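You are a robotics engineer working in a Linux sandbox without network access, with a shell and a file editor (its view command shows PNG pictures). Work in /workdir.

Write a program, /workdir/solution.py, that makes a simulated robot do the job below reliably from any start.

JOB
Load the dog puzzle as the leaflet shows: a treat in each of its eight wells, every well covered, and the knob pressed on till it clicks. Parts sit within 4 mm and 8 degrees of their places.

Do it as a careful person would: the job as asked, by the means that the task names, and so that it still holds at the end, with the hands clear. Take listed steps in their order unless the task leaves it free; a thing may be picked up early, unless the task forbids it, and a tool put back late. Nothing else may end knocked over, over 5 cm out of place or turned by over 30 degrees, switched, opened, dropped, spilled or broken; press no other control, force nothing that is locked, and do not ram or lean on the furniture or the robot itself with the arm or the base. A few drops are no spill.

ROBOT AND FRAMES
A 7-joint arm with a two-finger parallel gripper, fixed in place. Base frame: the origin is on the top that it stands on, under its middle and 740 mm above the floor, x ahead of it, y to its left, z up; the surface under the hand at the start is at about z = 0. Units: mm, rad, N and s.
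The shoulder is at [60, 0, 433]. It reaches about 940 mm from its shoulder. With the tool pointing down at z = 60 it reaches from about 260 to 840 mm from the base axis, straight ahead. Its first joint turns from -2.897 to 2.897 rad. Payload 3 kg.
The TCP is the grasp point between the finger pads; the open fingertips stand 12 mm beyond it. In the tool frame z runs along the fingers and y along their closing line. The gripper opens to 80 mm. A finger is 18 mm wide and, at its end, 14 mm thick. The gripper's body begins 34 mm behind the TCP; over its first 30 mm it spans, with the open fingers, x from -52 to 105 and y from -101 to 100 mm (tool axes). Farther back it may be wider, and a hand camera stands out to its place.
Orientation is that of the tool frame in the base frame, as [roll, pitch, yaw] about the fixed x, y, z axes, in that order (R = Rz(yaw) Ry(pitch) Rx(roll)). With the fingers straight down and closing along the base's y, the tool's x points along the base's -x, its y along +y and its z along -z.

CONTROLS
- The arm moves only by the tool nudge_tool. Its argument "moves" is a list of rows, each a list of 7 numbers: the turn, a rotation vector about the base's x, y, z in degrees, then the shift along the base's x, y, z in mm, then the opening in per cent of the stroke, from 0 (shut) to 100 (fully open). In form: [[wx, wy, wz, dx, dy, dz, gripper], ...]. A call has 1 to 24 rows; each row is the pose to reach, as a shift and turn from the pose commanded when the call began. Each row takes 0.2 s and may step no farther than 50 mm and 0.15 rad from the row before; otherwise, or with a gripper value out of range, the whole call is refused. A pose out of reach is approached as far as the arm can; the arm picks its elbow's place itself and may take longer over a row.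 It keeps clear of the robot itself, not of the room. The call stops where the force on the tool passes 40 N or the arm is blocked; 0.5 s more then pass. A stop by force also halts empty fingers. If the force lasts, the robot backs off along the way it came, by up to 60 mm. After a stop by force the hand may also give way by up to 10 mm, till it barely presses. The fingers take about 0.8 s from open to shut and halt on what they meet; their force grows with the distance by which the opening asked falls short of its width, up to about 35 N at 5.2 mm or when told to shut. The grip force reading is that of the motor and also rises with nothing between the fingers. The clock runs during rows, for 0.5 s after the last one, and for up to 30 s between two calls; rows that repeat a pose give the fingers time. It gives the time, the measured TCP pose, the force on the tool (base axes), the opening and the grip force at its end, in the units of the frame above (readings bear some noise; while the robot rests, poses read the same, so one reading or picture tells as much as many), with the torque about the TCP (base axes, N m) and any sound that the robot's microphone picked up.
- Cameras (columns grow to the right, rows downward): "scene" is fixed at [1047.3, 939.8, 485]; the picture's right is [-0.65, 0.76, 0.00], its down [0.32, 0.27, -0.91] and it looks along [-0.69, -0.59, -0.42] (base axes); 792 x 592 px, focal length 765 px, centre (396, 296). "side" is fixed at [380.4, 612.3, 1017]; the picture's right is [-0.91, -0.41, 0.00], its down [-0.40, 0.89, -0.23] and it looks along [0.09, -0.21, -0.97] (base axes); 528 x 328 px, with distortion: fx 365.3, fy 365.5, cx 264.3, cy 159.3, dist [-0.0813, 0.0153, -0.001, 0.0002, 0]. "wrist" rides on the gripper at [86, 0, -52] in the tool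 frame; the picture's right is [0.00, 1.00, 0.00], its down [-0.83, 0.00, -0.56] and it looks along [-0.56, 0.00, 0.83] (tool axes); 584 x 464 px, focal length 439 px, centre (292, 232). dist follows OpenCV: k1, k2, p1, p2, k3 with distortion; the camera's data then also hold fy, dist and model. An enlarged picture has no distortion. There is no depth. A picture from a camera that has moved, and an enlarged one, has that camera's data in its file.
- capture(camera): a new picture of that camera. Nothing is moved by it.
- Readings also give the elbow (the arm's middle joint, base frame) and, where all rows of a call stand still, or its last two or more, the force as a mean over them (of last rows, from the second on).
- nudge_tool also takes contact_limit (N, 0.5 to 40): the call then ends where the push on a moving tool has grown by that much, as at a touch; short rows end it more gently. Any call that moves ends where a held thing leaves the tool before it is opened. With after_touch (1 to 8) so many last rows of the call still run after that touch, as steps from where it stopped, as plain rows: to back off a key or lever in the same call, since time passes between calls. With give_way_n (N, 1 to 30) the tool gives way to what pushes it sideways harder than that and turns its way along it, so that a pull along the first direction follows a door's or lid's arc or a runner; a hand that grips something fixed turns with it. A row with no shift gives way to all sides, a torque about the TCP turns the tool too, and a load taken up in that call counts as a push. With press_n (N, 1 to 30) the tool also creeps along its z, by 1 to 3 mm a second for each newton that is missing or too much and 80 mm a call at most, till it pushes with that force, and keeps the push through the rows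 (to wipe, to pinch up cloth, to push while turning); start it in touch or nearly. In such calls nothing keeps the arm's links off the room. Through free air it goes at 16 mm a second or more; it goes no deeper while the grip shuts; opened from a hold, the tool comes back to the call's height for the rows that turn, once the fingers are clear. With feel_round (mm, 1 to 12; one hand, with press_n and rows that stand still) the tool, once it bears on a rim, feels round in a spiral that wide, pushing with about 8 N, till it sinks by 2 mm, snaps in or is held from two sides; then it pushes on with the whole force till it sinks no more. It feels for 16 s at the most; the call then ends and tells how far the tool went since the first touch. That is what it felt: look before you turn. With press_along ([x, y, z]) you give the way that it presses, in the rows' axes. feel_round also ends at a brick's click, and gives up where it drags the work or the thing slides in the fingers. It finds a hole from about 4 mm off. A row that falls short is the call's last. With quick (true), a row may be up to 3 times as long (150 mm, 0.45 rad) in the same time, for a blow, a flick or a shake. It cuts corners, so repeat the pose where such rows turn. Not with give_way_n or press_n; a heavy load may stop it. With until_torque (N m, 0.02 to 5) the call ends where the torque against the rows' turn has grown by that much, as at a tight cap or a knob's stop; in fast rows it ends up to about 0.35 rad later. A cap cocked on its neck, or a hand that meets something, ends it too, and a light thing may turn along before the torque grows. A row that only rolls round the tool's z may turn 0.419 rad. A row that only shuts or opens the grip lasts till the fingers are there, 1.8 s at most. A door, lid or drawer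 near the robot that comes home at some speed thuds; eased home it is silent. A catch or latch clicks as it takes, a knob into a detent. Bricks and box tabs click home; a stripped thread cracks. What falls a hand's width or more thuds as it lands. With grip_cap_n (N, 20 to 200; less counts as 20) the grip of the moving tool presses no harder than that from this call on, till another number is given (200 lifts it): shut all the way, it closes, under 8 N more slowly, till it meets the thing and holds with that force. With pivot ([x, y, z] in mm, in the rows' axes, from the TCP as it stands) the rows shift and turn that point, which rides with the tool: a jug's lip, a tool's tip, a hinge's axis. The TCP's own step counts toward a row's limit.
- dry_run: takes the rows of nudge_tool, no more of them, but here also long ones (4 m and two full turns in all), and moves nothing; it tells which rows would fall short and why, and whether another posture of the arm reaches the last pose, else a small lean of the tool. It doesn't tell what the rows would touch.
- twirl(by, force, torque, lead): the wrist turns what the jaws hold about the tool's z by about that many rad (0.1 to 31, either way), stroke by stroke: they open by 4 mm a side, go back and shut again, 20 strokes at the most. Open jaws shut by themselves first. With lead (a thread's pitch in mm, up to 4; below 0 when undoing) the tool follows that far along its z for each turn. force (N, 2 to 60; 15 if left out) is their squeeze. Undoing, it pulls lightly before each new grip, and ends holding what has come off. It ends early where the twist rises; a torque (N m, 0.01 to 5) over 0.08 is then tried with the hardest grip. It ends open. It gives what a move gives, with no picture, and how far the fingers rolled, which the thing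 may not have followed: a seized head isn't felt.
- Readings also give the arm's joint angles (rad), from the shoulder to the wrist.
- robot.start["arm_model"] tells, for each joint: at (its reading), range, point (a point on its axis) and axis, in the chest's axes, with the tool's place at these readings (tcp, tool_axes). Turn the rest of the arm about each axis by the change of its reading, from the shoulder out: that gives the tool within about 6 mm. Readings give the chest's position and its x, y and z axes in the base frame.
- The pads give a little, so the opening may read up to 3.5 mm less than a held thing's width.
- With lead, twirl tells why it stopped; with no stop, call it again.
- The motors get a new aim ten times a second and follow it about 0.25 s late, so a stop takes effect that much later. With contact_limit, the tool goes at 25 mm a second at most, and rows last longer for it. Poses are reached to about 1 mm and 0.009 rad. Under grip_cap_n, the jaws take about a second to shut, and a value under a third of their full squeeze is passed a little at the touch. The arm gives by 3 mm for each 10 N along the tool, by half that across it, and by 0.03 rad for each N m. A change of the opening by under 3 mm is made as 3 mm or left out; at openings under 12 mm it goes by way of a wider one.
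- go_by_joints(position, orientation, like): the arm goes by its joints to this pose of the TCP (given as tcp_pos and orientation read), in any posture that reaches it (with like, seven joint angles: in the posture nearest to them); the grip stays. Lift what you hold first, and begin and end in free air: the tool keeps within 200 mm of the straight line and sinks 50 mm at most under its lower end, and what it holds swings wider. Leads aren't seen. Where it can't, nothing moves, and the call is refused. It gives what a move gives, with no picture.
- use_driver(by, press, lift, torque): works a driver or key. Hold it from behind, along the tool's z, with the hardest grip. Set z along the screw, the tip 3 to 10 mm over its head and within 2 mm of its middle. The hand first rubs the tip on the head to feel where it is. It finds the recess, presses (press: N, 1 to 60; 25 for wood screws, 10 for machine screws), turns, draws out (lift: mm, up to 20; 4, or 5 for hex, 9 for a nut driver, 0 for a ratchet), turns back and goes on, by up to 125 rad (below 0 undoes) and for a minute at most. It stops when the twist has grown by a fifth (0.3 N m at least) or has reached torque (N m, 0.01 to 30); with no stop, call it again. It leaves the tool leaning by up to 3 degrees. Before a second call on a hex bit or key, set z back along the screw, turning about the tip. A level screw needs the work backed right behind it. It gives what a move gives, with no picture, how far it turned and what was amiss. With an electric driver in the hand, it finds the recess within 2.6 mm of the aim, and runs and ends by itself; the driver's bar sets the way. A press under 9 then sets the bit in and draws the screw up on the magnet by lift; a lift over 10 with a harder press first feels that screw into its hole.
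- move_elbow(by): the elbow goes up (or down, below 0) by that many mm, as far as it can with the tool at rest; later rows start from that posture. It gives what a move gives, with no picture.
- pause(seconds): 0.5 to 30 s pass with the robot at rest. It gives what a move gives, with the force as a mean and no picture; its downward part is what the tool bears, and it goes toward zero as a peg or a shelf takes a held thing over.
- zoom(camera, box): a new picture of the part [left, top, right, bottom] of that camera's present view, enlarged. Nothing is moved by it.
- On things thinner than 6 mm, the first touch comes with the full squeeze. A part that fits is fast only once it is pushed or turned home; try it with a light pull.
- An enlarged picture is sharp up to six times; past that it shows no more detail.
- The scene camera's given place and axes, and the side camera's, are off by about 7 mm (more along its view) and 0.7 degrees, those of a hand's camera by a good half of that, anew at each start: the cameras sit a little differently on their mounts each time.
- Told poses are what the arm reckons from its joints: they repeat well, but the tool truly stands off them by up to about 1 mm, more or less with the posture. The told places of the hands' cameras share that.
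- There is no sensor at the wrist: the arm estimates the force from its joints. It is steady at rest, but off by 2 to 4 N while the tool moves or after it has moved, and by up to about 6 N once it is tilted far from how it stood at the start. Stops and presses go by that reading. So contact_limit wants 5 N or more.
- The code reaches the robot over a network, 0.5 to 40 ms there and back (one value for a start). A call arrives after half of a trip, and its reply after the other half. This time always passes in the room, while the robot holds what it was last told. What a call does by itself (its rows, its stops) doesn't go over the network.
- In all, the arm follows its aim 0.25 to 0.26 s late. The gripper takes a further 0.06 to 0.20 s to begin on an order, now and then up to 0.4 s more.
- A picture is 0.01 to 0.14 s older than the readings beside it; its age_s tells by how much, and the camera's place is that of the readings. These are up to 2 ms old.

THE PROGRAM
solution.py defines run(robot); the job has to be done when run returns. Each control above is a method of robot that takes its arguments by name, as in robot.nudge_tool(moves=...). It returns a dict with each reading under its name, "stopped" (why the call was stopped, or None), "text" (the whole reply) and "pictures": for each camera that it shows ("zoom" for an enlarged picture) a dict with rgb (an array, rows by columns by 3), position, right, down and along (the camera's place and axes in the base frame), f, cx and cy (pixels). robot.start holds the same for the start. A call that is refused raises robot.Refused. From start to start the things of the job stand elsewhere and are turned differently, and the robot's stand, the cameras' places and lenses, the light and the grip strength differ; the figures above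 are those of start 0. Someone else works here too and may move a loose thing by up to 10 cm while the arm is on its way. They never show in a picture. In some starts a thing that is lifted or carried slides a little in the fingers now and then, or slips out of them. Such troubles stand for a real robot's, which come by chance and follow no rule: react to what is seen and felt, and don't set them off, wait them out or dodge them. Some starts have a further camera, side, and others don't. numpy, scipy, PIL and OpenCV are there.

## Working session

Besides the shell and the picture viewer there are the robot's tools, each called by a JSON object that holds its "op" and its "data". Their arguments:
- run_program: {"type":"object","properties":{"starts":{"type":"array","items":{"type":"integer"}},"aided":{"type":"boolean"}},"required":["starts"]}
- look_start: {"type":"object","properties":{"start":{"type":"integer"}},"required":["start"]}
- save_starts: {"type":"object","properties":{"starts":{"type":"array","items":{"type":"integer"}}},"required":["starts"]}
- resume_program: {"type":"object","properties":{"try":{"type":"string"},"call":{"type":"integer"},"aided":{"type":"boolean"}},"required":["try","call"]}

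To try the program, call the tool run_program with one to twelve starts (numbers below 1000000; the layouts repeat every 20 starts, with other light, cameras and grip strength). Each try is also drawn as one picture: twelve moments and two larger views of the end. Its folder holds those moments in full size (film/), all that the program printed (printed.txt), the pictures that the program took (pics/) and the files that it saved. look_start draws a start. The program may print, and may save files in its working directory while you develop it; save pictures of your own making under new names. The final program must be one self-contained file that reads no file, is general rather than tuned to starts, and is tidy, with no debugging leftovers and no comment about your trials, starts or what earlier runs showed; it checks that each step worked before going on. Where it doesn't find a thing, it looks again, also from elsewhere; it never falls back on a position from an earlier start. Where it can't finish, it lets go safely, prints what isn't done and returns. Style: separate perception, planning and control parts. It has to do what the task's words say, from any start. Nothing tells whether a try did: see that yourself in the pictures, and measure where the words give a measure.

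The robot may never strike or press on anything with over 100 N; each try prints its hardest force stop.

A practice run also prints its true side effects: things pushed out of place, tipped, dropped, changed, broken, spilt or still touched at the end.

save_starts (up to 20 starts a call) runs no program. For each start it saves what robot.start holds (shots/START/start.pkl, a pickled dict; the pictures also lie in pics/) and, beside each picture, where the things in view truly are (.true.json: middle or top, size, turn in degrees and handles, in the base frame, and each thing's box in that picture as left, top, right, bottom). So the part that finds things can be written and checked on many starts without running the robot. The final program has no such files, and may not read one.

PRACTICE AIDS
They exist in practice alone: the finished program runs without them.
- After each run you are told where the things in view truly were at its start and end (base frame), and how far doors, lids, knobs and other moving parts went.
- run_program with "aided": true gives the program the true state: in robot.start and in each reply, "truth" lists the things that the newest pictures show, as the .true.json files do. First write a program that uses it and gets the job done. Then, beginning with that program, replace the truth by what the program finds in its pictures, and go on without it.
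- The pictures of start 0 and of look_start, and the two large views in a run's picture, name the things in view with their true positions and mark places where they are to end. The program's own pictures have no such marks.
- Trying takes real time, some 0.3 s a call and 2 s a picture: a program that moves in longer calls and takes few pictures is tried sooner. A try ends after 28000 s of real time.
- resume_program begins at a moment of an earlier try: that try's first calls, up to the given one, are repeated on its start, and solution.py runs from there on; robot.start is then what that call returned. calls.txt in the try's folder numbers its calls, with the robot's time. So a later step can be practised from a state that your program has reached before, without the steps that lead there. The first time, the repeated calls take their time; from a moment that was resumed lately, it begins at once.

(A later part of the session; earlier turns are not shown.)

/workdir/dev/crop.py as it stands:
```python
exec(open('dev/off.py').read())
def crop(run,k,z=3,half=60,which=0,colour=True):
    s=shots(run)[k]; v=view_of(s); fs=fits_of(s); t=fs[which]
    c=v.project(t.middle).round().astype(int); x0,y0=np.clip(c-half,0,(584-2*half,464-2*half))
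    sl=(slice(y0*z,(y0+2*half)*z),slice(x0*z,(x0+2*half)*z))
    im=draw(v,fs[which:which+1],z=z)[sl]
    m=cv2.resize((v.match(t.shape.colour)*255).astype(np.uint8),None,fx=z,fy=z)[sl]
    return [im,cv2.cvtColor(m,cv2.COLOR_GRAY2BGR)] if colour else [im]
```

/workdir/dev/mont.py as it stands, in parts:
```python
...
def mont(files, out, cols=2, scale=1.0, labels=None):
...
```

{"op": "run_program", "data": {"starts": [40,43,44,46,51,52]}}

```text
start 40: the program ran to its end; ended at 568 s after 486 calls; force stops 0; side effects: none; picture: runs/013_start40/film.png
truly, at the start (base frame, mm): dog puzzle base middle [410.0, 355.0, 34.0], turned -180.0 degrees; meaty dog treat middle [700.0, 393.0, 8.0], turned -78.0 degrees; meaty dog treat middle [559.0, 230.0, 16.0], turned 13.0 degrees; meaty dog treat middle [520.0, 225.0, 16.0], turned -48.0 degrees; meaty dog treat middle [644.0, 258.0, 16.0], turned -99.0 degrees; meaty dog treat middle [591.0, 448.0, 16.0], turned -171.0 degrees; meaty dog treat middle [610.0, 190.0, 8.0], turned 30.0 degrees; meaty dog treat middle [457.0, 210.0, 8.0], turned 111.0 degrees; meaty dog treat middle [696.0, 286.0, 8.0], turned -86.0 degrees; sliding cover middle [705.0, 507.0, 18.0], turned -60.0 degrees; sliding cover middle [540.0, 508.0, 22.0], turned -180.0 degrees; stop block middle [453.0, 551.0, 24.0], turned -1.0 degrees; hiding cup middle [179.0, 257.0, 30.0], turned -46.0 degrees; hiding cup middle [200.0, 350.0, 30.0], turned -180.0 degrees; hiding cup middle [200.0, 430.0, 30.0], turned -180.0 degrees; swivel bone middle [184.0, 534.0, 15.0], turned 55.0 degrees
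truly, at the end (base frame, mm): dog puzzle base middle [410.0, 355.0, 34.0], turned -180.0 degrees; meaty dog treat middle [512.0, 315.0, 22.0], turned -96.0 degrees; meaty dog treat middle [374.0, 289.0, 22.0], turned 36.0 degrees; meaty dog treat middle [357.0, 412.0, 22.0], turned -76.0 degrees; meaty dog treat middle [438.0, 315.0, 22.0], turned -80.0 degrees; meaty dog treat middle [463.0, 416.0, 22.0], turned -172.0 degrees; meaty dog treat middle [410.0, 415.0, 22.0], turned -8.0 degrees; meaty dog treat middle [313.0, 288.0, 22.0], turned 78.0 degrees; meaty dog treat middle [343.0, 347.0, 22.0], turned 167.0 degrees; sliding cover middle [357.0, 415.0, 48.0], turned 0.0 degrees; sliding cover middle [463.0, 415.0, 48.0], turned -180.0 degrees; stop block middle [410.0, 415.0, 50.0], turned 0.0 degrees; hiding cup middle [374.0, 289.0, 56.0], turned -63.0 degrees; hiding cup middle [313.0, 289.0, 56.0], turned 167.0 degrees; hiding cup middle [343.0, 347.0, 56.0], turned 164.0 degrees; swivel bone middle [474.0, 316.0, 41.0], turned 0.0 degrees
Looking again: the slider has moved.
The puzzle is loaded.

start 43: the program ran to its end; ended at 698 s after 573 calls; force stops 0; side effects: none; picture: runs/013_start43/film.png
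truly, at the start (base frame, mm): dog puzzle base middle [460.0, 205.0, 34.0], turned -180.0 degrees; meaty dog treat middle [788.0, 377.0, 8.0], turned -174.0 degrees; meaty dog treat middle [689.0, 277.0, 16.0], turned 19.0 degrees; meaty dog treat middle [579.0, 389.0, 16.0], turned -65.0 degrees; meaty dog treat middle [804.0, 106.0, 8.0], turned 101.0 degrees; meaty dog treat middle [742.0, 251.0, 8.0], turned 88.0 degrees; meaty dog treat middle [632.0, 143.0, 16.0], turned 108.0 degrees; meaty dog treat middle [623.0, 277.0, 16.0], turned -90.0 degrees; meaty dog treat middle [687.0, 137.0, 16.0], turned 22.0 degrees; sliding cover middle [675.0, 358.0, 22.0], turned -180.0 degrees; sliding cover middle [674.0, 53.0, 19.0], turned -81.0 degrees; stop block middle [499.0, 385.0, 24.0], turned 59.0 degrees; hiding cup middle [250.0, 120.0, 30.0], turned -180.0 degrees; hiding cup middle [250.0, 200.0, 30.0], turned -180.0 degrees; hiding cup middle [259.0, 269.0, 30.0], turned -121.0 degrees; swivel bone middle [300.0, 365.0, 15.0], turned -180.0 degrees
truly, at the end (base frame, mm): dog puzzle base middle [460.0, 205.0, 34.0], turned 180.0 degrees; meaty dog treat middle [364.0, 138.0, 22.0], turned -151.0 degrees; meaty dog treat middle [563.0, 164.0, 22.0], turned 14.0 degrees; meaty dog treat middle [460.0, 264.0, 22.0], turned -62.0 degrees; meaty dog treat middle [486.0, 165.0, 22.0], turned 58.0 degrees; meaty dog treat middle [395.0, 197.0, 22.0], turned 7.0 degrees; meaty dog treat middle [424.0, 138.0, 22.0], turned 110.0 degrees; meaty dog treat middle [407.0, 265.0, 22.0], turned -75.0 degrees; meaty dog treat middle [513.0, 264.0, 22.0], turned 38.0 degrees; sliding cover middle [407.0, 265.0, 48.0], turned 180.0 degrees; sliding cover middle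 [514.0, 265.0, 48.0], turned 0.0 degrees; stop block middle [461.0, 265.0, 50.0], turned 0.0 degrees; hiding cup middle [394.0, 197.0, 56.0], turned 173.0 degrees; hiding cup middle [425.0, 140.0, 56.0], turned 151.0 degrees; hiding cup middle [364.0, 139.0, 56.0], turned -150.0 degrees; swivel bone middle [525.0, 165.0, 41.0], turned -180.0 degrees
Looking again: the arm did not get through (None).
Looking again: the left slider does not sit right.
Looking again: the cup has moved.
The puzzle is loaded.

start 44: the program ran to its end; ended at 836 s after 653 calls; force stops 0; side effects: none; picture: runs/013_start44/film.png
truly, at the start (base frame, mm): dog puzzle base middle [410.0, 255.0, 34.0], turned -180.0 degrees; meaty dog treat middle [719.0, 162.0, 8.0], turned -16.0 degrees; meaty dog treat middle [586.0, 97.0, 8.0], turned -147.0 degrees; meaty dog treat middle [684.0, 343.0, 8.0], turned -14.0 degrees; meaty dog treat middle [729.0, 319.0, 8.0], turned 102.0 degrees; meaty dog treat middle [533.0, 110.0, 9.0], turned -1.0 degrees; meaty dog treat middle [759.0, 355.0, 8.0], turned 178.0 degrees; meaty dog treat middle [587.0, 179.0, 16.0], turned 76.0 degrees; meaty dog treat middle [575.0, 262.0, 16.0], turned -17.0 degrees; sliding cover middle [656.0, 163.0, 22.0], turned 133.0 degrees; sliding cover middle [464.0, 107.0, 19.0], turned -22.0 degrees; stop block middle [450.0, 412.0, 24.0], turned -180.0 degrees; hiding cup middle [217.0, 151.0, 30.0], turned 101.0 degrees; hiding cup middle [200.0, 250.0, 30.0], turned -180.0 degrees; hiding cup middle [200.0, 330.0, 30.0], turned -180.0 degrees; swivel bone middle [201.0, 440.0, 15.0], turned -179.0 degrees
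truly, at the end (base frame, mm): dog puzzle base middle [410.0, 255.0, 34.0], turned -180.0 degrees; meaty dog treat middle [511.0, 215.0, 22.0], turned -9.0 degrees; meaty dog treat middle [462.0, 316.0, 22.0], turned -89.0 degrees; meaty dog treat middle [407.0, 312.0, 22.0], turned 30.0 degrees; meaty dog treat middle [437.0, 216.0, 22.0], turned 104.0 degrees; meaty dog treat middle [344.0, 246.0, 22.0], turned 136.0 degrees; meaty dog treat middle [308.0, 186.0, 22.0], turned -121.0 degrees; meaty dog treat middle [356.0, 314.0, 22.0], turned 105.0 degrees; sliding cover middle [463.0, 315.0, 48.0], turned -180.0 degrees; sliding cover middle [357.0, 316.0, 48.0], turned 0.0 degrees; stop block middle [411.0, 315.0, 50.0], turned -180.0 degrees; hiding cup middle [343.0, 248.0, 56.0], turned 115.0 degrees; hiding cup middle [313.0, 190.0, 56.0], turned 164.0 degrees; hiding cup middle [375.0, 190.0, 56.0], turned 148.0 degrees; swivel bone middle [474.0, 216.0, 41.0], turned -180.0 degrees; post knob middle [474.0, 215.0, 58.0], turned 86.0 degrees
Looking again: the fingers met something.
Looking again: the fingers met something.
Looking again: the fingers met something.
Looking again: the stop block does not sit right.
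The puzzle is loaded.

start 46: the program ran to its end; ended at 615 s after 513 calls; force stops 1, the hardest at 40 N; side effects: w treat broken; w treat broken; picture: runs/013_start46/film.png
truly, at the start (base frame, mm): dog puzzle base middle [458.0, 166.0, 33.0], turned 93.0 degrees; meaty dog treat middle [692.0, 109.0, 16.0], turned 55.0 degrees; meaty dog treat middle [708.0, 388.0, 16.0], turned 19.0 degrees; meaty dog treat middle [746.0, 221.0, 8.0], turned -161.0 degrees; meaty dog treat middle [699.0, 156.0, 16.0], turned -138.0 degrees; meaty dog treat middle [689.0, 38.0, 8.0], turned 152.0 degrees; meaty dog treat middle [653.0, 382.0, 16.0], turned 148.0 degrees; meaty dog treat middle [793.0, 276.0, 8.0], turned -125.0 degrees; meaty dog treat middle [692.0, 196.0, 16.0], turned 179.0 degrees; sliding cover middle [798.0, 376.0, 14.0], turned 160.0 degrees; sliding cover middle [612.0, 127.0, 22.0], turned 80.0 degrees; stop block middle [479.0, 365.0, 24.0], turned -143.0 degrees; hiding cup middle [268.0, 135.0, 30.0], turned -40.0 degrees; hiding cup middle [270.0, 209.0, 30.0], turned -9.0 degrees; hiding cup middle [250.0, 280.0, 30.0], turned -180.0 degrees; swivel bone middle [286.0, 377.0, 15.0], turned -5.0 degrees
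truly, at the end (base frame, mm): dog puzzle base middle [462.0, 122.0, 32.0], turned 90.0 degrees; meaty dog treat middle [396.0, 220.0, 22.0], turned 80.0 degrees; meaty dog treat middle [422.0, 23.0, 19.0], turned -14.0 degrees; meaty dog treat middle [421.0, 95.0, 20.0], turned -105.0 degrees; meaty dog treat middle [520.0, 174.0, 21.0], turned -90.0 degrees; meaty dog treat middle [517.0, 68.0, 20.0], turned 72.0 degrees; meaty dog treat middle [517.0, 121.0, 21.0], turned 136.0 degrees; meaty dog treat middle [453.0, 189.0, 22.0], turned -80.0 degrees; meaty dog treat middle [393.0, 159.0, 21.0], turned -171.0 degrees; sliding cover middle [523.0, 175.0, 47.0], turned 90.0 degrees; sliding cover middle [522.0, 69.0, 45.0], turned 91.0 degrees; stop block middle [522.0, 121.0, 49.0], turned 90.0 degrees; hiding cup middle [397.0, 158.0, 55.0], turned -39.0 degrees; hiding cup middle [455.0, 188.0, 56.0], turned -26.0 degrees; hiding cup middle [397.0, 219.0, 56.0], turned 163.0 degrees; swivel bone middle [423.0, 58.0, 39.0], turned 90.0 degrees
Looking again: the left slider does not sit right.
Looking again: the stop block slipped out.
The puzzle is loaded.

start 51: the program ran to its end; ended at 900 s after 566 calls; force stops 0; side effects: none; picture: runs/013_start51/film.png
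truly, at the start (base frame, mm): dog puzzle base middle [410.0, 255.0, 34.0], turned -180.0 degrees; meaty dog treat middle [674.0, 255.0, 16.0], turned -25.0 degrees; meaty dog treat middle [657.0, 87.0, 8.0], turned 73.0 degrees; meaty dog treat middle [457.0, 94.0, 8.0], turned 82.0 degrees; meaty dog treat middle [491.0, 84.0, 8.0], turned -103.0 degrees; meaty dog treat middle [611.0, 104.0, 9.0], turned -180.0 degrees; meaty dog treat middle [727.0, 177.0, 8.0], turned 64.0 degrees; meaty dog treat middle [776.0, 179.0, 8.0], turned -174.0 degrees; meaty dog treat middle [655.0, 124.0, 16.0], turned 5.0 degrees; sliding cover middle [698.0, 333.0, 18.0], turned 54.0 degrees; sliding cover middle [540.0, 408.0, 22.0], turned -180.0 degrees; stop block middle [424.0, 469.0, 22.0], turned 39.0 degrees; hiding cup middle [175.0, 146.0, 30.0], turned 166.0 degrees; hiding cup middle [229.0, 226.0, 30.0], turned -30.0 degrees; hiding cup middle [205.0, 322.0, 30.0], turned -44.0 degrees; swivel bone middle [205.0, 413.0, 15.0], turned 9.0 degrees
truly, at the end (base frame, mm): dog puzzle base middle [410.0, 255.0, 34.0], turned -180.0 degrees; meaty dog treat middle [411.0, 314.0, 22.0], turned -1.0 degrees; meaty dog treat middle [438.0, 214.0, 22.0], turned 102.0 degrees; meaty dog treat middle [373.0, 189.0, 22.0], turned 124.0 degrees; meaty dog treat middle [359.0, 315.0, 22.0], turned -61.0 degrees; meaty dog treat middle [313.0, 188.0, 22.0], turned 73.0 degrees; meaty dog treat middle [509.0, 214.0, 22.0], turned 81.0 degrees; meaty dog treat middle [776.0, 179.0, 8.0], turned -174.0 degrees; meaty dog treat middle [464.0, 314.0, 22.0], turned 33.0 degrees; sliding cover middle [698.0, 333.0, 18.0], turned 54.0 degrees; sliding cover middle [540.0, 408.0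, 22.0], turned -180.0 degrees; stop block middle [424.0, 469.0, 22.0], turned 39.0 degrees; hiding cup middle [175.0, 146.0, 30.0], turned 166.0 degrees; hiding cup middle [229.0, 226.0, 30.0], turned -30.0 degrees; hiding cup middle [205.0, 322.0, 30.0], turned -44.0 degrees; swivel bone middle [205.0, 413.0, 15.0], turned 9.0 degrees
Looking again: no way was found to take a treat.
Looking again: no way was found to take a treat.
Looking again: no way was found to take a treat.
Looking again: no way was found to take a treat.
Looking again: no way was found to take a treat.
Looking again: no way was found to take a treat.
Looking again: no way was found to take a treat.
Looking again: no way was found to take a treat.
Looking again: no way was found to take a treat.
Stopping: the treat 8 failed too often.
Not done: treat 8, left slider, right slider, stop block, cup 1, cup 2, cup 3, bone, knob

start 52: the program ran to its end; ended at 607 s after 518 calls; force stops 0; side effects: none; picture: runs/013_start52/film.png
truly, at the start (base frame, mm): dog puzzle base middle [460.0, 305.0, 34.0], turned -180.0 degrees; meaty dog treat middle [663.0, 157.0, 8.0], turned -1.0 degrees; meaty dog treat middle [701.0, 329.0, 16.0], turned -16.0 degrees; meaty dog treat middle [768.0, 440.0, 8.0], turned -164.0 degrees; meaty dog treat middle [769.0, 342.0, 8.0], turned -111.0 degrees; meaty dog treat middle [577.0, 137.0, 8.0], turned 68.0 degrees; meaty dog treat middle [744.0, 219.0, 8.0], turned 89.0 degrees; meaty dog treat middle [790.0, 204.0, 8.0], turned -145.0 degrees; meaty dog treat middle [627.0, 269.0, 16.0], turned -20.0 degrees; sliding cover middle [684.0, 416.0, 22.0], turned 160.0 degrees; sliding cover middle [590.0, 458.0, 22.0], turned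 -180.0 degrees; stop block middle [485.0, 521.0, 22.0], turned -95.0 degrees; hiding cup middle [264.0, 210.0, 30.0], turned 177.0 degrees; hiding cup middle [250.0, 300.0, 30.0], turned -180.0 degrees; hiding cup middle [270.0, 377.0, 30.0], turned -64.0 degrees; swivel bone middle [300.0, 465.0, 15.0], turned -180.0 degrees
truly, at the end (base frame, mm): dog puzzle base middle [460.0, 305.0, 34.0], turned -180.0 degrees; meaty dog treat middle [359.0, 237.0, 22.0], turned -121.0 degrees; meaty dog treat middle [512.0, 365.0, 22.0], turned -10.0 degrees; meaty dog treat middle [423.0, 240.0, 22.0], turned 180.0 degrees; meaty dog treat middle [405.0, 365.0, 22.0], turned -69.0 degrees; meaty dog treat middle [486.0, 266.0, 22.0], turned 115.0 degrees; meaty dog treat middle [393.0, 297.0, 22.0], turned 3.0 degrees; meaty dog treat middle [560.0, 264.0, 22.0], turned -130.0 degrees; meaty dog treat middle [459.0, 366.0, 22.0], turned 0.0 degrees; sliding cover middle [513.0, 366.0, 48.0], turned -180.0 degrees; sliding cover middle [407.0, 366.0, 48.0], turned -180.0 degrees; stop block middle [460.0, 366.0, 50.0], turned 180.0 degrees; hiding cup middle [425.0, 240.0, 56.0], turned 170.0 degrees; hiding cup middle [394.0, 298.0, 56.0], turned 167.0 degrees; hiding cup middle [363.0, 240.0, 56.0], turned -93.0 degrees; swivel bone middle [524.0, 266.0, 41.0], turned -180.0 degrees
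Looking again: the fingers met something.
The puzzle is loaded.
```

```bash
cd /workdir; cat > dev/ev.sh <<'E'
#!/bin/bash
# usage: ev.sh run pattern before [after]
grep -n -B${3:-8} -A${4:-0} "$2" runs/$1/log.txt | sed -e 's/ q\[[^]]*\]//' -e 's/stopped in //' -e 's/: the force on the tool changed.*/ touch/' -e 's/  */ /g' -e "s/{'contact_limit'/{cl/" -e "s/{'grip_cap_n'/{cap/" | cut -c1-${W:-165}
E
chmod +x dev/ev.sh; dev/ev.sh 013_start46 MISHAP 17; grep -n "STOP" runs/013_start46/log.txt | grep -v "changed by" | cut -c1-250
```

```text
309- mv t273 [517.9 168.6 117.7] e[-0.1 0. 0.5] 0.2 F[-0.5, -1.7, -3.0] w13.4 
310- view 52 (real 315)
311-held slider [ 1.6 0.2 12. ] h90.4 t179.6 sc 0.90 d[1.7 0.2 0.7] r[-0. -0.2 0.4] 0.9 0.94 
312-puzzle puzzle [458. 165.8 32.8] h92.8 t0.6 sc 0.95 d[-0.2 -0.2 -0.1] r[-0. 0. -0.]
313- mv t274 [519.6 168.3 73.8] e[-0.2 -0.1 -0.4] 0.3 F[-1.0, -2.4, -3.2] w13.4 
314- view 53 (real 317)
315-held slider [ 1.5 0.2 11.5] h90.2 t179.5 sc 0.90 d[-0.1 0.1 -0.5] r[ 0. -0.1 -0.1] 0.9 0.93 
316-puzzle puzzle [458. 165.8 33. ] h92.8 t0.6 sc 0.80 d[ 0. -0. 0.2] r[0. 0. 0.]
317- mv t276 [519.5 168.2 72.5] e[ 0.1 -0. -0.2] 0.3 F[-0.8, -2.3, -3.7] w13.4 
318- mv t278 [519.5 168.2 55.5] e[0.6 0.4 3.3] 0.3 F[1.4, -0.2, -1.4] w13.4 {cl: 7.0} STOP row 8 touch
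319-gap [0.6 0.4 0.8]
320- mv t278 [520.1 168.6 59.4] e[ 0.1 0.4 -0.1] 0.2 F[-2.1, -0.9, -2.4] w13.4 
321- mv t282 [522.7 114.5 58.8] e[1. 6.7 1.2] 0.7 F[-2.7, -1.1, -1.0] w13.4 {cl: 10} STOP row 15 touch
322- mv t283 [522.4 121.1 58.9] e[1.3 0.1 1.1] 0.7 F[-1.1, -1.7, -1.0] w24.6 {cap: 200} 
323- mv t285 [522.4 121.1 138.9] e[ 0.6 -0.4 0.6] 0.7 F[-0.1, 0.2, -2.1] w24.6 
324- view 54 (real 340)
325-puzzle puzzle [460.5 167.1 33. ] h91.5 t0.6 sc 0.36 d[2.5 1.3 0. ] r[ 0. -0. -1.3]
326:MISHAP the left slider does not sit right
--
422-puzzle puzzle [462.4 122.1 32.8] h89.8 t0.6 sc 0.87 d[ 0.3 -0.1 0.3] r[-0. -0.1 0.3]
423-seated right slider slider [522.7 175. 50.4] h89.8 t0.9 sc 0.94 d[ 0.2 -0. -0.2] r[ 0.3 -0.2 -0.1]
424-plan stop block [479. 365. 24.] cost 0.3/1.3 [ 41. 556. 38. -26. -0. -0.] [ 15. 478. 63. 53. 0. -0.] 36
425- mv t389 [479.5 365.4 117.7] e[0.1 0. 0.1] 0.2 F[1.2, -0.6, -0.5] w36.5 
426- view 73 (real 446)
427-part stop block [480.1 365.4 23. ] h37.0 t0.2 sc 0.91 d[ 0.6 0. -0.7] r[-0.2 0. -0. ] [0.91, 0.23] [0.93, 0.42]
428-plan stop block [480. 365. 23.] cost 0.0/1.0 [ 41. 557. 37. -26. -0. -0.] [ 15. 478. 63. 53. 0. -0.] 36
429- mv t391 [480.1 365.4 61. ] e[ 0.2 0.4 -0.5] 0.2 F[0.4, -0.9, -0.6] w36.5 
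430- view 74 (real 448)
431-part stop block [480. 365.5 23.2] h37.1 t0.3 sc 0.94 d[-0. 0.1 0.2] r[-0.2 0.2 0.1] [0.94, 0.25] [0.93, 0.47]
432-plan stop block [480. 365. 23.] cost 0.0/1.0 [ 41. 557. 37. -26. -0. -0.] [ 15. 478. 63. 53. 0. -0.] 36
433- mv t393 [480. 365.5 61.2] e[ 0.2 0.4 -0.5] 0.2 F[0.5, -0.9, -0.7] w36.5 
434- mv t394 [480.1 365.5 61.1] e[ 0.1 0.4 -0.4] 0.2 F[0.5, -0.9, -0.7] w36.5 {cap: 200} 
435- mv t396 [480. 365.5 37.2] e[-0.2 0.3 -0.3] 0.2 F[-1.0, 0.0, -0.6] w36.5 {cl: 8} 
436- mv t397 [480. 365.5 37.2] e[-0.3 0.3 -0.3] 0.3 F[-0.8, -0.9, -1.2] w16.6 {cap: 200} 
437- mv t399 [480. 365.5 109.2] e[0.1 0. 0.1] 0.3 F[-1.0, -0.7, -1.3] w16.6 
438- mv t400 [522.2 121.4 122.7] e[-13.7 160.5 -13.4] 35.0 F[-0.3, -1.1, -2.3] w0.0 STOP row 5: the held thing left the tool; the commanded pose is now the measured 
439:MISHAP the stop block slipped out
438:  mv t400 [522.2 121.4 122.7] e[-13.7 160.5 -13.4] 35.0 F[-0.3, -1.1, -2.3] w0.0 q[ 0.7  0.6 -0.1  2.2  0.2  0.3 -0.1]   STOP stopped in row 5: the held thing left the tool; the commanded pose is now the measured one
524:  mv t485 [269.  135.3  50.7] e[-0.1  0.2 -0.1] 0.3 F[1.7, -2.3, -2.2] w19.5 q[ 0.5  0.6  0.2  2.8  0.9 -0.1 -0.7] {'grip_cap_n': 200}  STOP stopped in row 1: the force on the tool passed its limit at 40 N (the readings are from after the stop); 
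```

```bash
cd /workdir && sed -n '514,528p' runs/013_start46/log.txt | cut -c1-190; grep "^located\|^calibrated" runs/013_start46/log.txt | cut -c1-130; grep "w[0-9.]* q.*cap_n': 20}" runs/013_start46/log.txt | sed -e 's/ q\[[^]]*\]//' | cut -c1-100; grep -n -i "broke\|crack\|crunch" runs/013_start46/*.txt | cut -c1-200 | head -5; head -30 runs/013_start46/calls.txt | tail -4 | cut -c1-200
```

```text
elbow [ 1.09  0.15 -0.36  3.01  0.48  0.18 -0.27] [ 1.09  0.15 -0.36  3.01  0.48  0.18 -0.28] None [ 0.3 -0.3  0.1]
 view 90 (real 533)
part cup [268.6 135.   29.9] h-1.5 t0.1 sc 0.90 d[-0.2 -0.   0.1] r[-0.1  0.  -4.1] [0.9] [0.9]
plan cup 1 [269. 135.  30.] cost 2.1/3.4  [ 33. 249.  51.  -3.   1.  10.] [ 25. 372.  76.   6.  -1.   9.] 39
  mv t480 [269.1 135.3  74.9] e[-0.2  0.4 -0.5] 0.3 F[-0.4, -1.2, -0.5] w38.6 q[ 0.7  0.4  0.1  2.9  0.9 -0.  -0.6]   
 view 91 (real 535)
part cup [268.6 135.1  29.7] h-1.3 t0.2 sc 0.91 d[-0.1  0.1 -0.2] r[-0.2 -0.1  0.2] [0.91] [0.92]
plan cup 1 [269. 135.  30.] cost 2.1/3.4  [ 33. 249.  51.  -3.   1.  10.] [ 25. 372.  76.   6.  -1.   9.] 39
  mv t482 [269.  135.4  74.7] e[-0.   0.2 -0.1] 0.3 F[-0.5, -1.2, -0.5] w38.6 q[ 0.7  0.4  0.1  2.9  0.9 -0.  -0.6] {'grip_cap_n': 200}  
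  mv t484 [269.  135.3  50.7] e[-0.   0.3 -0.4] 0.3 F[-0.6, -1.6, -1.1] w38.6 q[ 0.5  0.6  0.2  2.8  0.9 -0.1 -0.7] {'contact_limit': 8}  
  mv t485 [269.  135.3  50.7] e[-0.1  0.2 -0.1] 0.3 F[1.7, -2.3, -2.2] w19.5 q[ 0.5  0.6  0.2  2.8  0.9 -0.1 -0.7] {'grip_cap_n': 200}  STOP stopped in row 1: the force on the tool passed it
  mv t486 [268.9 135.5  68.6] e[ 0.3  0.3 -0.3] 0.1 F[0.4, -1.0, -2.3] w19.5 q[ 0.6  0.5  0.2  2.9  0.9 -0.  -0.7]   
  mv t488 [397.2 158.3 135.5] e[-0.3 -0.   0.2] 0.3 F[-2.4, -0.9, -2.2] w19.5 q[ 1.   0.3 -0.5  2.7  0.4  0.4 -0.4]   
elbow [ 1.02  0.32 -0.48  2.66  0.41  0.39 -0.39] [ 0.61  0.28 -0.14  2.67  0.11  0.36 -0.18] None [ 0.1  0.1 -0.1]
 view 92 (real 544)
located puzzle [457.5 171.5  34.8] h93.0 t0.3 sc 0.68
calibrated puzzle [458.5 165.9  33.7] h92.8 t0.5 sc 0.92 [-4.8 -1.5  4. ]
located puzzle [463.  121.9  32.8] h89.8 t0.5 sc 0.91 d[  5.  -43.9  -0.1] r[-0.2 -0.1 -3. ]
located puzzle [462.9 121.9  32.6] h89.8 t0.7 sc 0.97 d[ 0.5 -0.2 -0.3] r[ 0.1 -0.  -0. ]
  mv t66 [708.  388.4  25.1] e[-0.  -0.4 -0.6] 0.0 F[-0.7, -0.8, -1.6] w15.1 {'grip_cap_n': 20}  
  mv t92 [746.4 221.1  17.2] e[-0.1  0.4 -0.2] 0.2 F[-1.3, -0.9, -1.0] w14.7 {'grip_cap_n': 20}  
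  mv t119 [689.6  38.2  17.6] e[ 0.4 -0.  -0.1] 0.2 F[1.4, -0.6, -0.4] w13.7 {'grip_cap_n': 20}  
  mv t146 [653.5 382.2  25. ] e[0.  0.2 0.1] 0.3 F[0.3, -0.7, -1.6] w12.8 {'grip_cap_n': 20}  
  mv t170 [699.2 155.9  25.5] e[0.4 0.5 0.1] 0.2 F[1.5, -0.9, 0.4] w14.9 {'grip_cap_n': 20}  
  mv t195 [692.2 196.   25.6] e[0.  0.2 0.4] 0.2 F[-1.0, -1.3, -0.6] w14.9 {'grip_cap_n': 20}  
  mv t220 [692.2 109.   25.5] e[ 0.3  0.3 -0.4] 0.2 F[0.1, -1.6, -2.3] w14.9 {'grip_cap_n': 20}  
  mv t246 [792.4 276.4  18. ] e[ 0.5 -0.2  0.4] 0.2 F[-1.7, -0.5, -1.5] w15.1 {'grip_cap_n': 20}  
27 57.7 s nudge_tool
28 57.7 s capture
29 58.2 s dry_run
30 59.5 s nudge_tool
```

View /workdir/runs/013_start46/film.png

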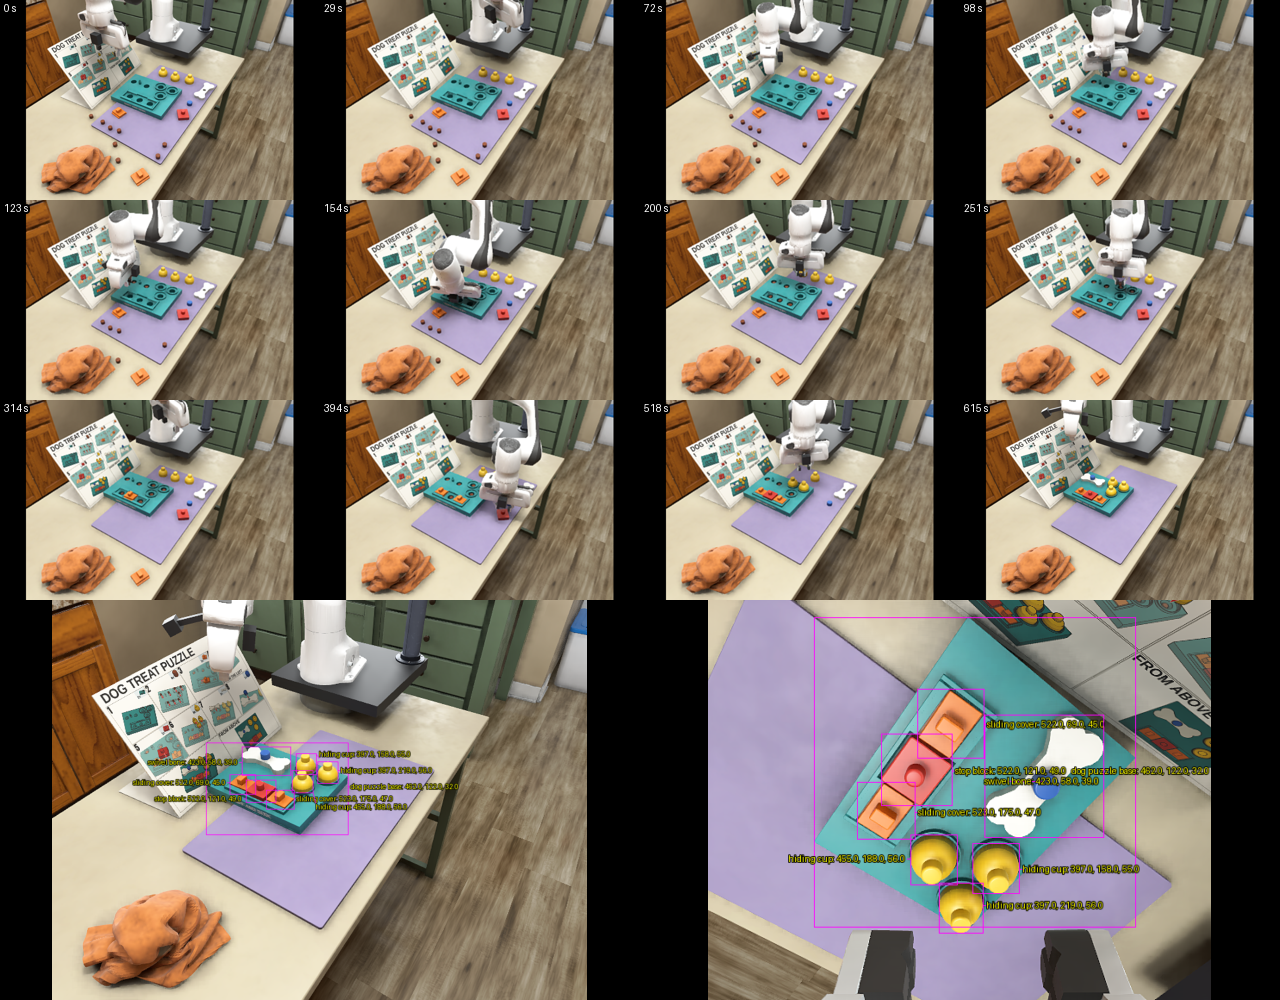

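```bash
cd /workdir && awk '$2>140 && $2<149' runs/013_start46/calls.txt; grep -A4 "mv t146 \|mv t119 " runs/013_start46/log.txt | sed -e 's/ q\[[^]]*\]//' | cut -c1-110; for r in runs/01[123]*; do echo $r $(grep "cap_n': 20}" $r/log.txt | grep -o " w[0-9.]*"); done
cat > solution.py <<'E'
def run(robot):
    def g(w, n=3, **o):
        r = robot.nudge_tool(moves=[[0,0,0,0,0,0,w/0.8]]*n, **o)
        print(w, o, round(r["clock"],1), r["gripper_width"], r["gripper_force"], r["force"], r["stopped"], r.get("heard"))
    print(robot.start["tcp_pos"], robot.start["gripper_width"])
    for w in (19.5, 15.5, 15.5, 19.5, 15, 19.5, 14.5, 19.5, 14, 19.5, 13, 19.5):
        g(w, grip_cap_n=20)
    g(26)
E
```

```text
106 140.2 s nudge_tool
107 141.3 s nudge_tool
108 143.2 s nudge_tool
109 145.7 s nudge_tool
110 145.8 s dry_run
111 146.8 s nudge_tool
  mv t119 [689.6  38.2  17.6] e[ 0.4 -0.  -0.1] 0.2 F[1.4, -0.6, -0.4] w13.7 {'grip_cap_n': 20}  
  mv t121 [689.6  38.2 101.6] e[ 0.1  0.3 -0.3] 0.2 F[-0.8, -1.2, -3.2] w12.6   
  mv t123 [520.6 116.  116.4] e[-0.6 -0.2 -0.3] 0.4 F[1.2, -1.9, -2.0] w12.6   
 view 22 (real 150)
held treat [-2.9 -0.  11.4] h-94.6 t156.6 sc 0.69 d[-2.8 -0.   2. ] r[ -0.3 -23.3  -0.1] 0.55 0.69 SLID
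--
  mv t146 [653.5 382.2  25. ] e[0.  0.2 0.1] 0.3 F[0.3, -0.7, -1.6] w12.8 {'grip_cap_n': 20}  
  mv t147 [653.5 382.2  43. ] e[-0.3 -0.2  0.3] 0.3 F[0.9, -0.7, -1.2] w12.8   
  mv t150 [518.1 168.9 116.7] e[-0.3 -0.1 -0.5] 0.1 F[1.0, -0.8, -2.7] w12.8   
 view 27 (real 177)
held treat [-2.5  0.3 10.7] h-143.8 t154.6 sc 0.76 d[-2.6  0.3  1.1] r[ -0.1 -25.6  -0. ] 0.61 0.76 SLID
runs/011_start22 w14.7 w15.0 w15.0 w15.0 w14.7 w14.7 w15.0 w15.0
runs/012_start20 w14.7 w14.7 w14.9 w14.7 w14.7 w14.9 w14.5
runs/012_start23 w14.3 w15.0 w15.1 w15.0 w14.8 w14.1 w15.0 w15.0
runs/012_start24 w14.5 w14.1 w14.5 w14.3 w15.0 w14.6 w14.3
runs/012_start26 w13.7 w14.8 w13.7 w14.0 w14.6 w14.6 w13.7 w14.6
runs/012_start31 w14.3 w15.2 w14.3 w15.2 w15.2 w14.9
runs/012_start32 w14.4 w14.4 w14.4 w14.4 w14.1 w14.1
runs/013_start40 w15.0 w15.0 w15.0 w15.0 w15.0 w14.8 w14.8 w15.0 w14.8
runs/013_start43 w15.2 w15.2 w15.2 w15.2 w14.8 w15.2 w15.2 w15.2 w15.2 w15.2
runs/013_start44 w15.0 w15.0 w14.8 w14.4 w14.2 w15.0 w14.2 w15.0 w15.0 w14.6
runs/013_start46 w15.1 w14.7 w13.7 w12.8 w14.9 w14.9 w14.9 w15.1
runs/013_start51 w15.3 w15.3 w15.3 w15.0 w15.3 w15.3 w15.3 w15.0
runs/013_start52 w14.8 w14.9 w15.1 w15.1 w14.9 w14.9 w14.9 w14.6 w15.1 w14.8
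```

{"op": "resume_program", "data": {"try": "013_start46", "call": 108}}

```text
start 46: the program ran to its end; ended at 160 s after 13 calls; force stops 0; side effects: w treat broken; picture: runs/014_start46/film.png
truly, at the start (base frame, mm): dog puzzle base middle [458.0, 166.0, 33.0], turned 93.0 degrees; meaty dog treat middle [692.0, 109.0, 16.0], turned 55.0 degrees; meaty dog treat middle [708.0, 388.0, 16.0], turned 19.0 degrees; meaty dog treat middle [746.0, 221.0, 8.0], turned -161.0 degrees; meaty dog treat middle [699.0, 156.0, 16.0], turned -138.0 degrees; meaty dog treat middle [689.0, 38.0, 8.0], turned 152.0 degrees; meaty dog treat middle [653.0, 382.0, 16.0], turned 148.0 degrees; meaty dog treat middle [793.0, 276.0, 8.0], turned -125.0 degrees; meaty dog treat middle [692.0, 196.0, 16.0], turned 179.0 degrees; sliding cover middle [798.0, 376.0, 14.0], turned 160.0 degrees; sliding cover middle [612.0, 127.0, 22.0], turned 80.0 degrees; stop block middle [479.0, 365.0, 24.0], turned -143.0 degrees; hiding cup middle [268.0, 135.0, 30.0], turned -40.0 degrees; hiding cup middle [270.0, 209.0, 30.0], turned -9.0 degrees; hiding cup middle [250.0, 280.0, 30.0], turned -180.0 degrees; swivel bone middle [286.0, 377.0, 15.0], turned -5.0 degrees
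truly, at the end (base frame, mm): dog puzzle base middle [458.0, 166.0, 33.0], turned 93.0 degrees; meaty dog treat middle [692.0, 109.0, 16.0], turned 55.0 degrees; meaty dog treat middle [423.0, 64.0, 20.0], turned -10.0 degrees; meaty dog treat middle [418.0, 136.0, 21.0], turned -101.0 degrees; meaty dog treat middle [699.0, 156.0, 16.0], turned -138.0 degrees; meaty dog treat middle [515.0, 115.0, 20.0], turned 75.0 degrees; meaty dog treat middle [653.0, 382.0, 16.0], turned 147.0 degrees; meaty dog treat middle [793.0, 276.0, 8.0], turned -125.0 degrees; meaty dog treat middle [692.0, 196.0, 16.0], turned 179.0 degrees; sliding cover middle [798.0, 376.0, 14.0], turned 160.0 degrees; sliding cover middle [612.0, 127.0, 22.0], turned 80.0 degrees; stop block middle [479.0, 365.0, 24.0], turned -143.0 degrees; hiding cup middle [268.0, 135.0, 30.0], turned -40.0 degrees; hiding cup middle [270.0, 209.0, 30.0], turned -9.0 degrees; hiding cup middle [250.0, 280.0, 30.0], turned -180.0 degrees; swivel bone middle [286.0, 377.0, 15.0], turned -5.0 degrees
[654.1, 382.8, 25.1] 34.6
19.5 {'grip_cap_n': 20} 144.8 19.9 0.0 [0.1, -0.6, -1.4] None None
15.5 {'grip_cap_n': 20} 146.0 13.9 20.1 [0.0, -0.9, -1.1] stopped in row 3: the held thing left the tool; the commanded pose is now the measured one None
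15.5 {'grip_cap_n': 20} 147.1 13.9 19.5 [-0.1, -0.9, -0.9] None None
19.5 {'grip_cap_n': 20} 148.2 19.7 0.1 [-0.1, -0.8, -1.3] None None
15 {'grip_cap_n': 20} 149.5 15.3 1.0 [-0.1, -0.8, -1.2] None None
19.5 {'grip_cap_n': 20} 150.8 19.3 0.1 [-0.1, -0.9, -1.3] None None
14.5 {'grip_cap_n': 20} 152.1 15.1 1.5 [-0.1, -0.9, -1.3] None None
19.5 {'grip_cap_n': 20} 153.4 19.1 0.0 [-0.1, -0.8, -1.3] None None
14 {'grip_cap_n': 20} 154.8 14.9 2.0 [-0.1, -0.8, -1.2] None None
19.5 {'grip_cap_n': 20} 156.1 18.9 0.0 [0.0, -0.8, -1.2] None None
13 {'grip_cap_n': 20} 157.4 14.7 4.0 [0.0, -0.8, -1.2] None None
19.5 {'grip_cap_n': 20} 158.7 19.7 0.0 [-0.1, -0.9, -1.3] None None
26 {} 160.0 25.8 0.0 [-0.1, -0.8, -1.3] None None
```

```bash
cd /workdir && python3 - <<'E'
exec(open('dev/crop.py').read())
ims=[]
for k in (17,22,27,28):
    ims+=crop('013_start46',k,z=2,half=80,colour=False)
mont(ims,'dev/img/a.png',4,labels=(17,22,27,28))
E
grep -h "SLID" runs/013*/log.txt | cut -c1-130; grep "^plan treat [34]" runs/013_start46/log.txt | cut -c1-140;  grep "^part treat" runs/013_start46/log.txt | sed -n 5,8p | cut -c1-100
```

```text
held treat [-1.2 -0.2 14. ] h-88.7 t157.0 sc 0.78 d[-0.2 -0.2  4.4] r[  0.1 -13.2   0.1] 0.65 0.78 SLID
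held treat [-1.1  0.7  9.5] h0.0 t118.3 sc 0.86 d[-2.   0.7  2.5] r[-0.2  8.1 -0.9] 0.55 0.86 SLID
held treat [-1.1 -0.2 12.6] h179.5 t162.0 sc 0.88 d[-1.1 -0.2  1.2] r[ -0.1 -18.2  -0.2] 0.75 0.88 SLID
held treat [-1.6 -0.2 11.4] h153.6 t166.5 sc 0.88 d[-2.6 -0.2  1.8] r[  0.  -23.4   0.1] 0.76 0.88 SLID
held treat [-2.9 -0.  11.4] h-94.6 t156.6 sc 0.69 d[-2.8 -0.   2. ] r[ -0.3 -23.3  -0.1] 0.55 0.69 SLID
held treat [-2.5  0.3 10.7] h-143.8 t154.6 sc 0.76 d[-2.6  0.3  1.1] r[ -0.1 -25.6  -0. ] 0.61 0.76 SLID
held treat [-0.   0.2 10.1] h151.3 t164.7 sc 0.80 d[ 0.6  0.  -0.1] r[ -0.  -15.3   0. ] 0.68 0.8 SLID
held treat [-0.6  0.1 10.4] h-169.7 t162.8 sc 0.89 d[-0.7  0.1  0.5] r[  0.  -17.3   0. ] 0.75 0.89 SLID
held bone [-0.  -0.1 15.4] h-0.1 t179.1 sc 0.86 d[-0.3 -0.1  7.2] r[ 0.1  1.  -0.1] 0.73 0.86 SLID
held treat [-1.   0.1 12.6] h-128.6 t161.0 sc 0.83 d[-0.9  0.1  3.2] r[  0.  -19.1  -0. ] 0.7 0.83 SLID
plan treat 3 [690.  38.  10.] cost 0.5/6.2  [  3. 631.  19.  87.   0.  -0.] [ 14. 475.  56.  80.   1.  -0.] 34.6
plan treat 3 [690.  38.   8.] cost 0.0/5.7  [  3. 631.  18.  87.   0.  -0.] [ 14. 475.  56.  93.   1.  -0.] 34.6
plan treat 3 [690.  38.   8.] cost 0.0/5.7  [  3. 631.  18.  87.   0.  -0.] [ 14. 475.  56.  89.   1.  -0.] 34.6
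plan treat 4 [653. 382.  17.] cost 0.3/5.9  [ 33. 706.  27.  -3.  -0.  -0.] [ 20. 488.  57.   0.   0.  -0.] 34.6
plan treat 4 [653. 382.  16.] cost 0.0/5.7  [ 33. 706.  25.  -3.  -0.  -0.] [ 20. 488.  57.   2.   0.  -0.] 34.6
plan treat 4 [653. 382.  16.] cost 0.0/5.7  [ 33. 706.  25.  -3.  -0.  -0.] [ 20. 488.  57.   1.   0.  -0.] 34.6
part treat [689.8  38.3   8. ] h0.5 t0.0 sc 0.88 d[ 0.1  0.2 -1.7] r[-0.  -0.   1.4] [0.88, 0.52, 0.
part treat [689.6  38.2   8.1] h5.0 t0.0 sc 0.90 d[-0.1 -0.   0.1] r[-0.  -0.   4.5] [0.9, 0.51, 0.5
part treat [653.5 382.   15.8] h-4.2 t0.0 sc 0.90 d[ 0.   0.3 -1.7] r[ -0.   -0.  -16.3] [0.9, 0.72,
part treat [653.5 382.2  15.5] h-3.4 t0.0 sc 0.91 d[ 0.   0.2 -0.2] r[ 0.  -0.   0.8] [0.91, 0.76, 0
```

View /workdir/dev/img/a.png

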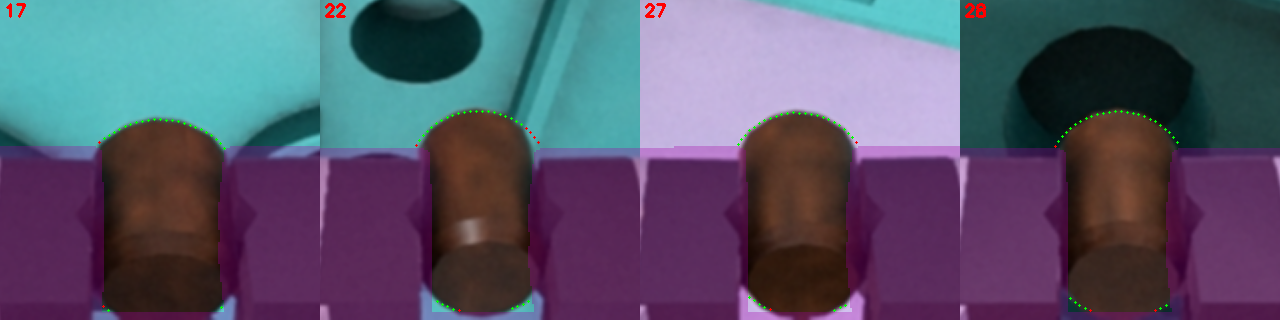

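```bash
cd /workdir && cat > solution.py <<'E'
import numpy as np
def run(robot):
    st = {"w": 34.6, "r": robot.start}
    def g(w, n=3, **o):
        st["w"] = w
        st["r"] = r = robot.nudge_tool(moves=[[0,0,0,0,0,0,w/0.8]]*n, **o)
        if w < 18: print(w, o, "->", r["gripper_width"], r["gripper_force"], (r["stopped"] or "")[17:45])
    def mv(x=None, y=None, z=None, rz=0):
        p = np.array(st["r"]["tcp_pos"]); d = np.array([0 if v is None else v - p[i] for i, v in enumerate((x, y, z))])
        st["r"] = robot.nudge_tool(moves=[[0,0,rz*min(k,10)/10,*(d*min(k,10)/10).tolist(),st["w"]/0.8] for k in range(1,13)])
    def to(x, y, rz=0):
        g(28); mv(z=80); mv(x, y, rz=rz); mv(z=25.3); print("--", st["r"]["tcp_pos"])
    for w in (17, 16.5, 16.2, 15.9, 15.6, 15.3, 15):
        g(21, grip_cap_n=200); g(w)
    to(692.2, 196, 60)
    for w in (15, 15, 14):
        g(21); g(w)
    to(699.2, 155.9)
    for w in (16.2, 15.8, 15.4, 15, 14):
        g(21, grip_cap_n=20); g(w)
    to(692.2, 109)
    for w in (16, 15.5):
        g(28, grip_cap_n=200); g(w)
    g(28)
E
```

```text
(no output)
```

{"op": "resume_program", "data": {"try": "013_start46", "call": 108}}

```text
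start 46: the program ran to its end; ended at 224 s after 47 calls; force stops 0; side effects: w treat broken; picture: runs/015_start46/film.png
truly, at the start (base frame, mm): dog puzzle base middle [458.0, 166.0, 33.0], turned 93.0 degrees; meaty dog treat middle [692.0, 109.0, 16.0], turned 55.0 degrees; meaty dog treat middle [708.0, 388.0, 16.0], turned 19.0 degrees; meaty dog treat middle [746.0, 221.0, 8.0], turned -161.0 degrees; meaty dog treat middle [699.0, 156.0, 16.0], turned -138.0 degrees; meaty dog treat middle [689.0, 38.0, 8.0], turned 152.0 degrees; meaty dog treat middle [653.0, 382.0, 16.0], turned 148.0 degrees; meaty dog treat middle [793.0, 276.0, 8.0], turned -125.0 degrees; meaty dog treat middle [692.0, 196.0, 16.0], turned 179.0 degrees; sliding cover middle [798.0, 376.0, 14.0], turned 160.0 degrees; sliding cover middle [612.0, 127.0, 22.0], turned 80.0 degrees; stop block middle [479.0, 365.0, 24.0], turned -143.0 degrees; hiding cup middle [268.0, 135.0, 30.0], turned -40.0 degrees; hiding cup middle [270.0, 209.0, 30.0], turned -9.0 degrees; hiding cup middle [250.0, 280.0, 30.0], turned -180.0 degrees; swivel bone middle [286.0, 377.0, 15.0], turned -5.0 degrees
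truly, at the end (base frame, mm): dog puzzle base middle [458.0, 166.0, 33.0], turned 93.0 degrees; meaty dog treat middle [693.0, 109.0, 16.0], turned 55.0 degrees; meaty dog treat middle [423.0, 64.0, 20.0], turned -10.0 degrees; meaty dog treat middle [418.0, 136.0, 21.0], turned -101.0 degrees; meaty dog treat middle [699.0, 156.0, 16.0], turned -137.0 degrees; meaty dog treat middle [515.0, 115.0, 20.0], turned 75.0 degrees; meaty dog treat middle [652.0, 382.0, 16.0], turned 147.0 degrees; meaty dog treat middle [793.0, 276.0, 8.0], turned -125.0 degrees; meaty dog treat middle [692.0, 196.0, 16.0], turned 179.0 degrees; sliding cover middle [798.0, 376.0, 14.0], turned 160.0 degrees; sliding cover middle [612.0, 127.0, 22.0], turned 80.0 degrees; stop block middle [479.0, 365.0, 24.0], turned -143.0 degrees; hiding cup middle [268.0, 135.0, 30.0], turned -40.0 degrees; hiding cup middle [270.0, 209.0, 30.0], turned -9.0 degrees; hiding cup middle [250.0, 280.0, 30.0], turned -180.0 degrees; swivel bone middle [286.0, 377.0, 15.0], turned -5.0 degrees
17 {} -> 16.8 0.5 
16.5 {} -> 16.8 0.1 
16.2 {} -> 16.6 2.1 
15.9 {} -> 16.4 2.0 
15.6 {} -> 16.4 2.5 
15.3 {} -> 16.4 2.4 
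15 {} -> 16.4 2.5 
-- [691.5, 196.3, 25.4]
15 {} -> 16.4 2.7 
15 {} -> 16.4 2.7 
14 {} -> 16.2 4.1 
-- [699.5, 155.7, 25.3]
16.2 {} -> 16.6 1.1 
15.8 {} -> 16.4 2.4 
15.4 {} -> 16.4 2.1 
15 {} -> 16.4 2.6 
14 {} -> 16.2 4.0 
-- [692.4, 108.7, 25.3]
16 {} -> 16.6 1.3 
15.5 {} -> 16.6 1.8
```

```bash
cd /workdir && python3 - <<'E'
s=open('solution.py').read()
i=s.index('    for w in (17, 16.5')
s=s[:i]+'''    for k in range(5):
        g(34.6, grip_cap_n=200); g(14.5)
    for k in range(3):
        g(26, grip_cap_n=20); g(14.5, grip_cap_n=20)
    to(692.2, 196, 60)
    for k in range(4):
        g(19.5, grip_cap_n=200); g(15.5)
    to(699.2, 155.9)
    for k in range(4):
        g(19.5, grip_cap_n=20); g(15.5, grip_cap_n=20)
    to(692.2, 109)
    for w in (13, 12, 11, 10, 8):
        g(28, grip_cap_n=20); g(w)
    g(28)
'''
open('solution.py','w').write(s)
E
```

```text
(no output)
```

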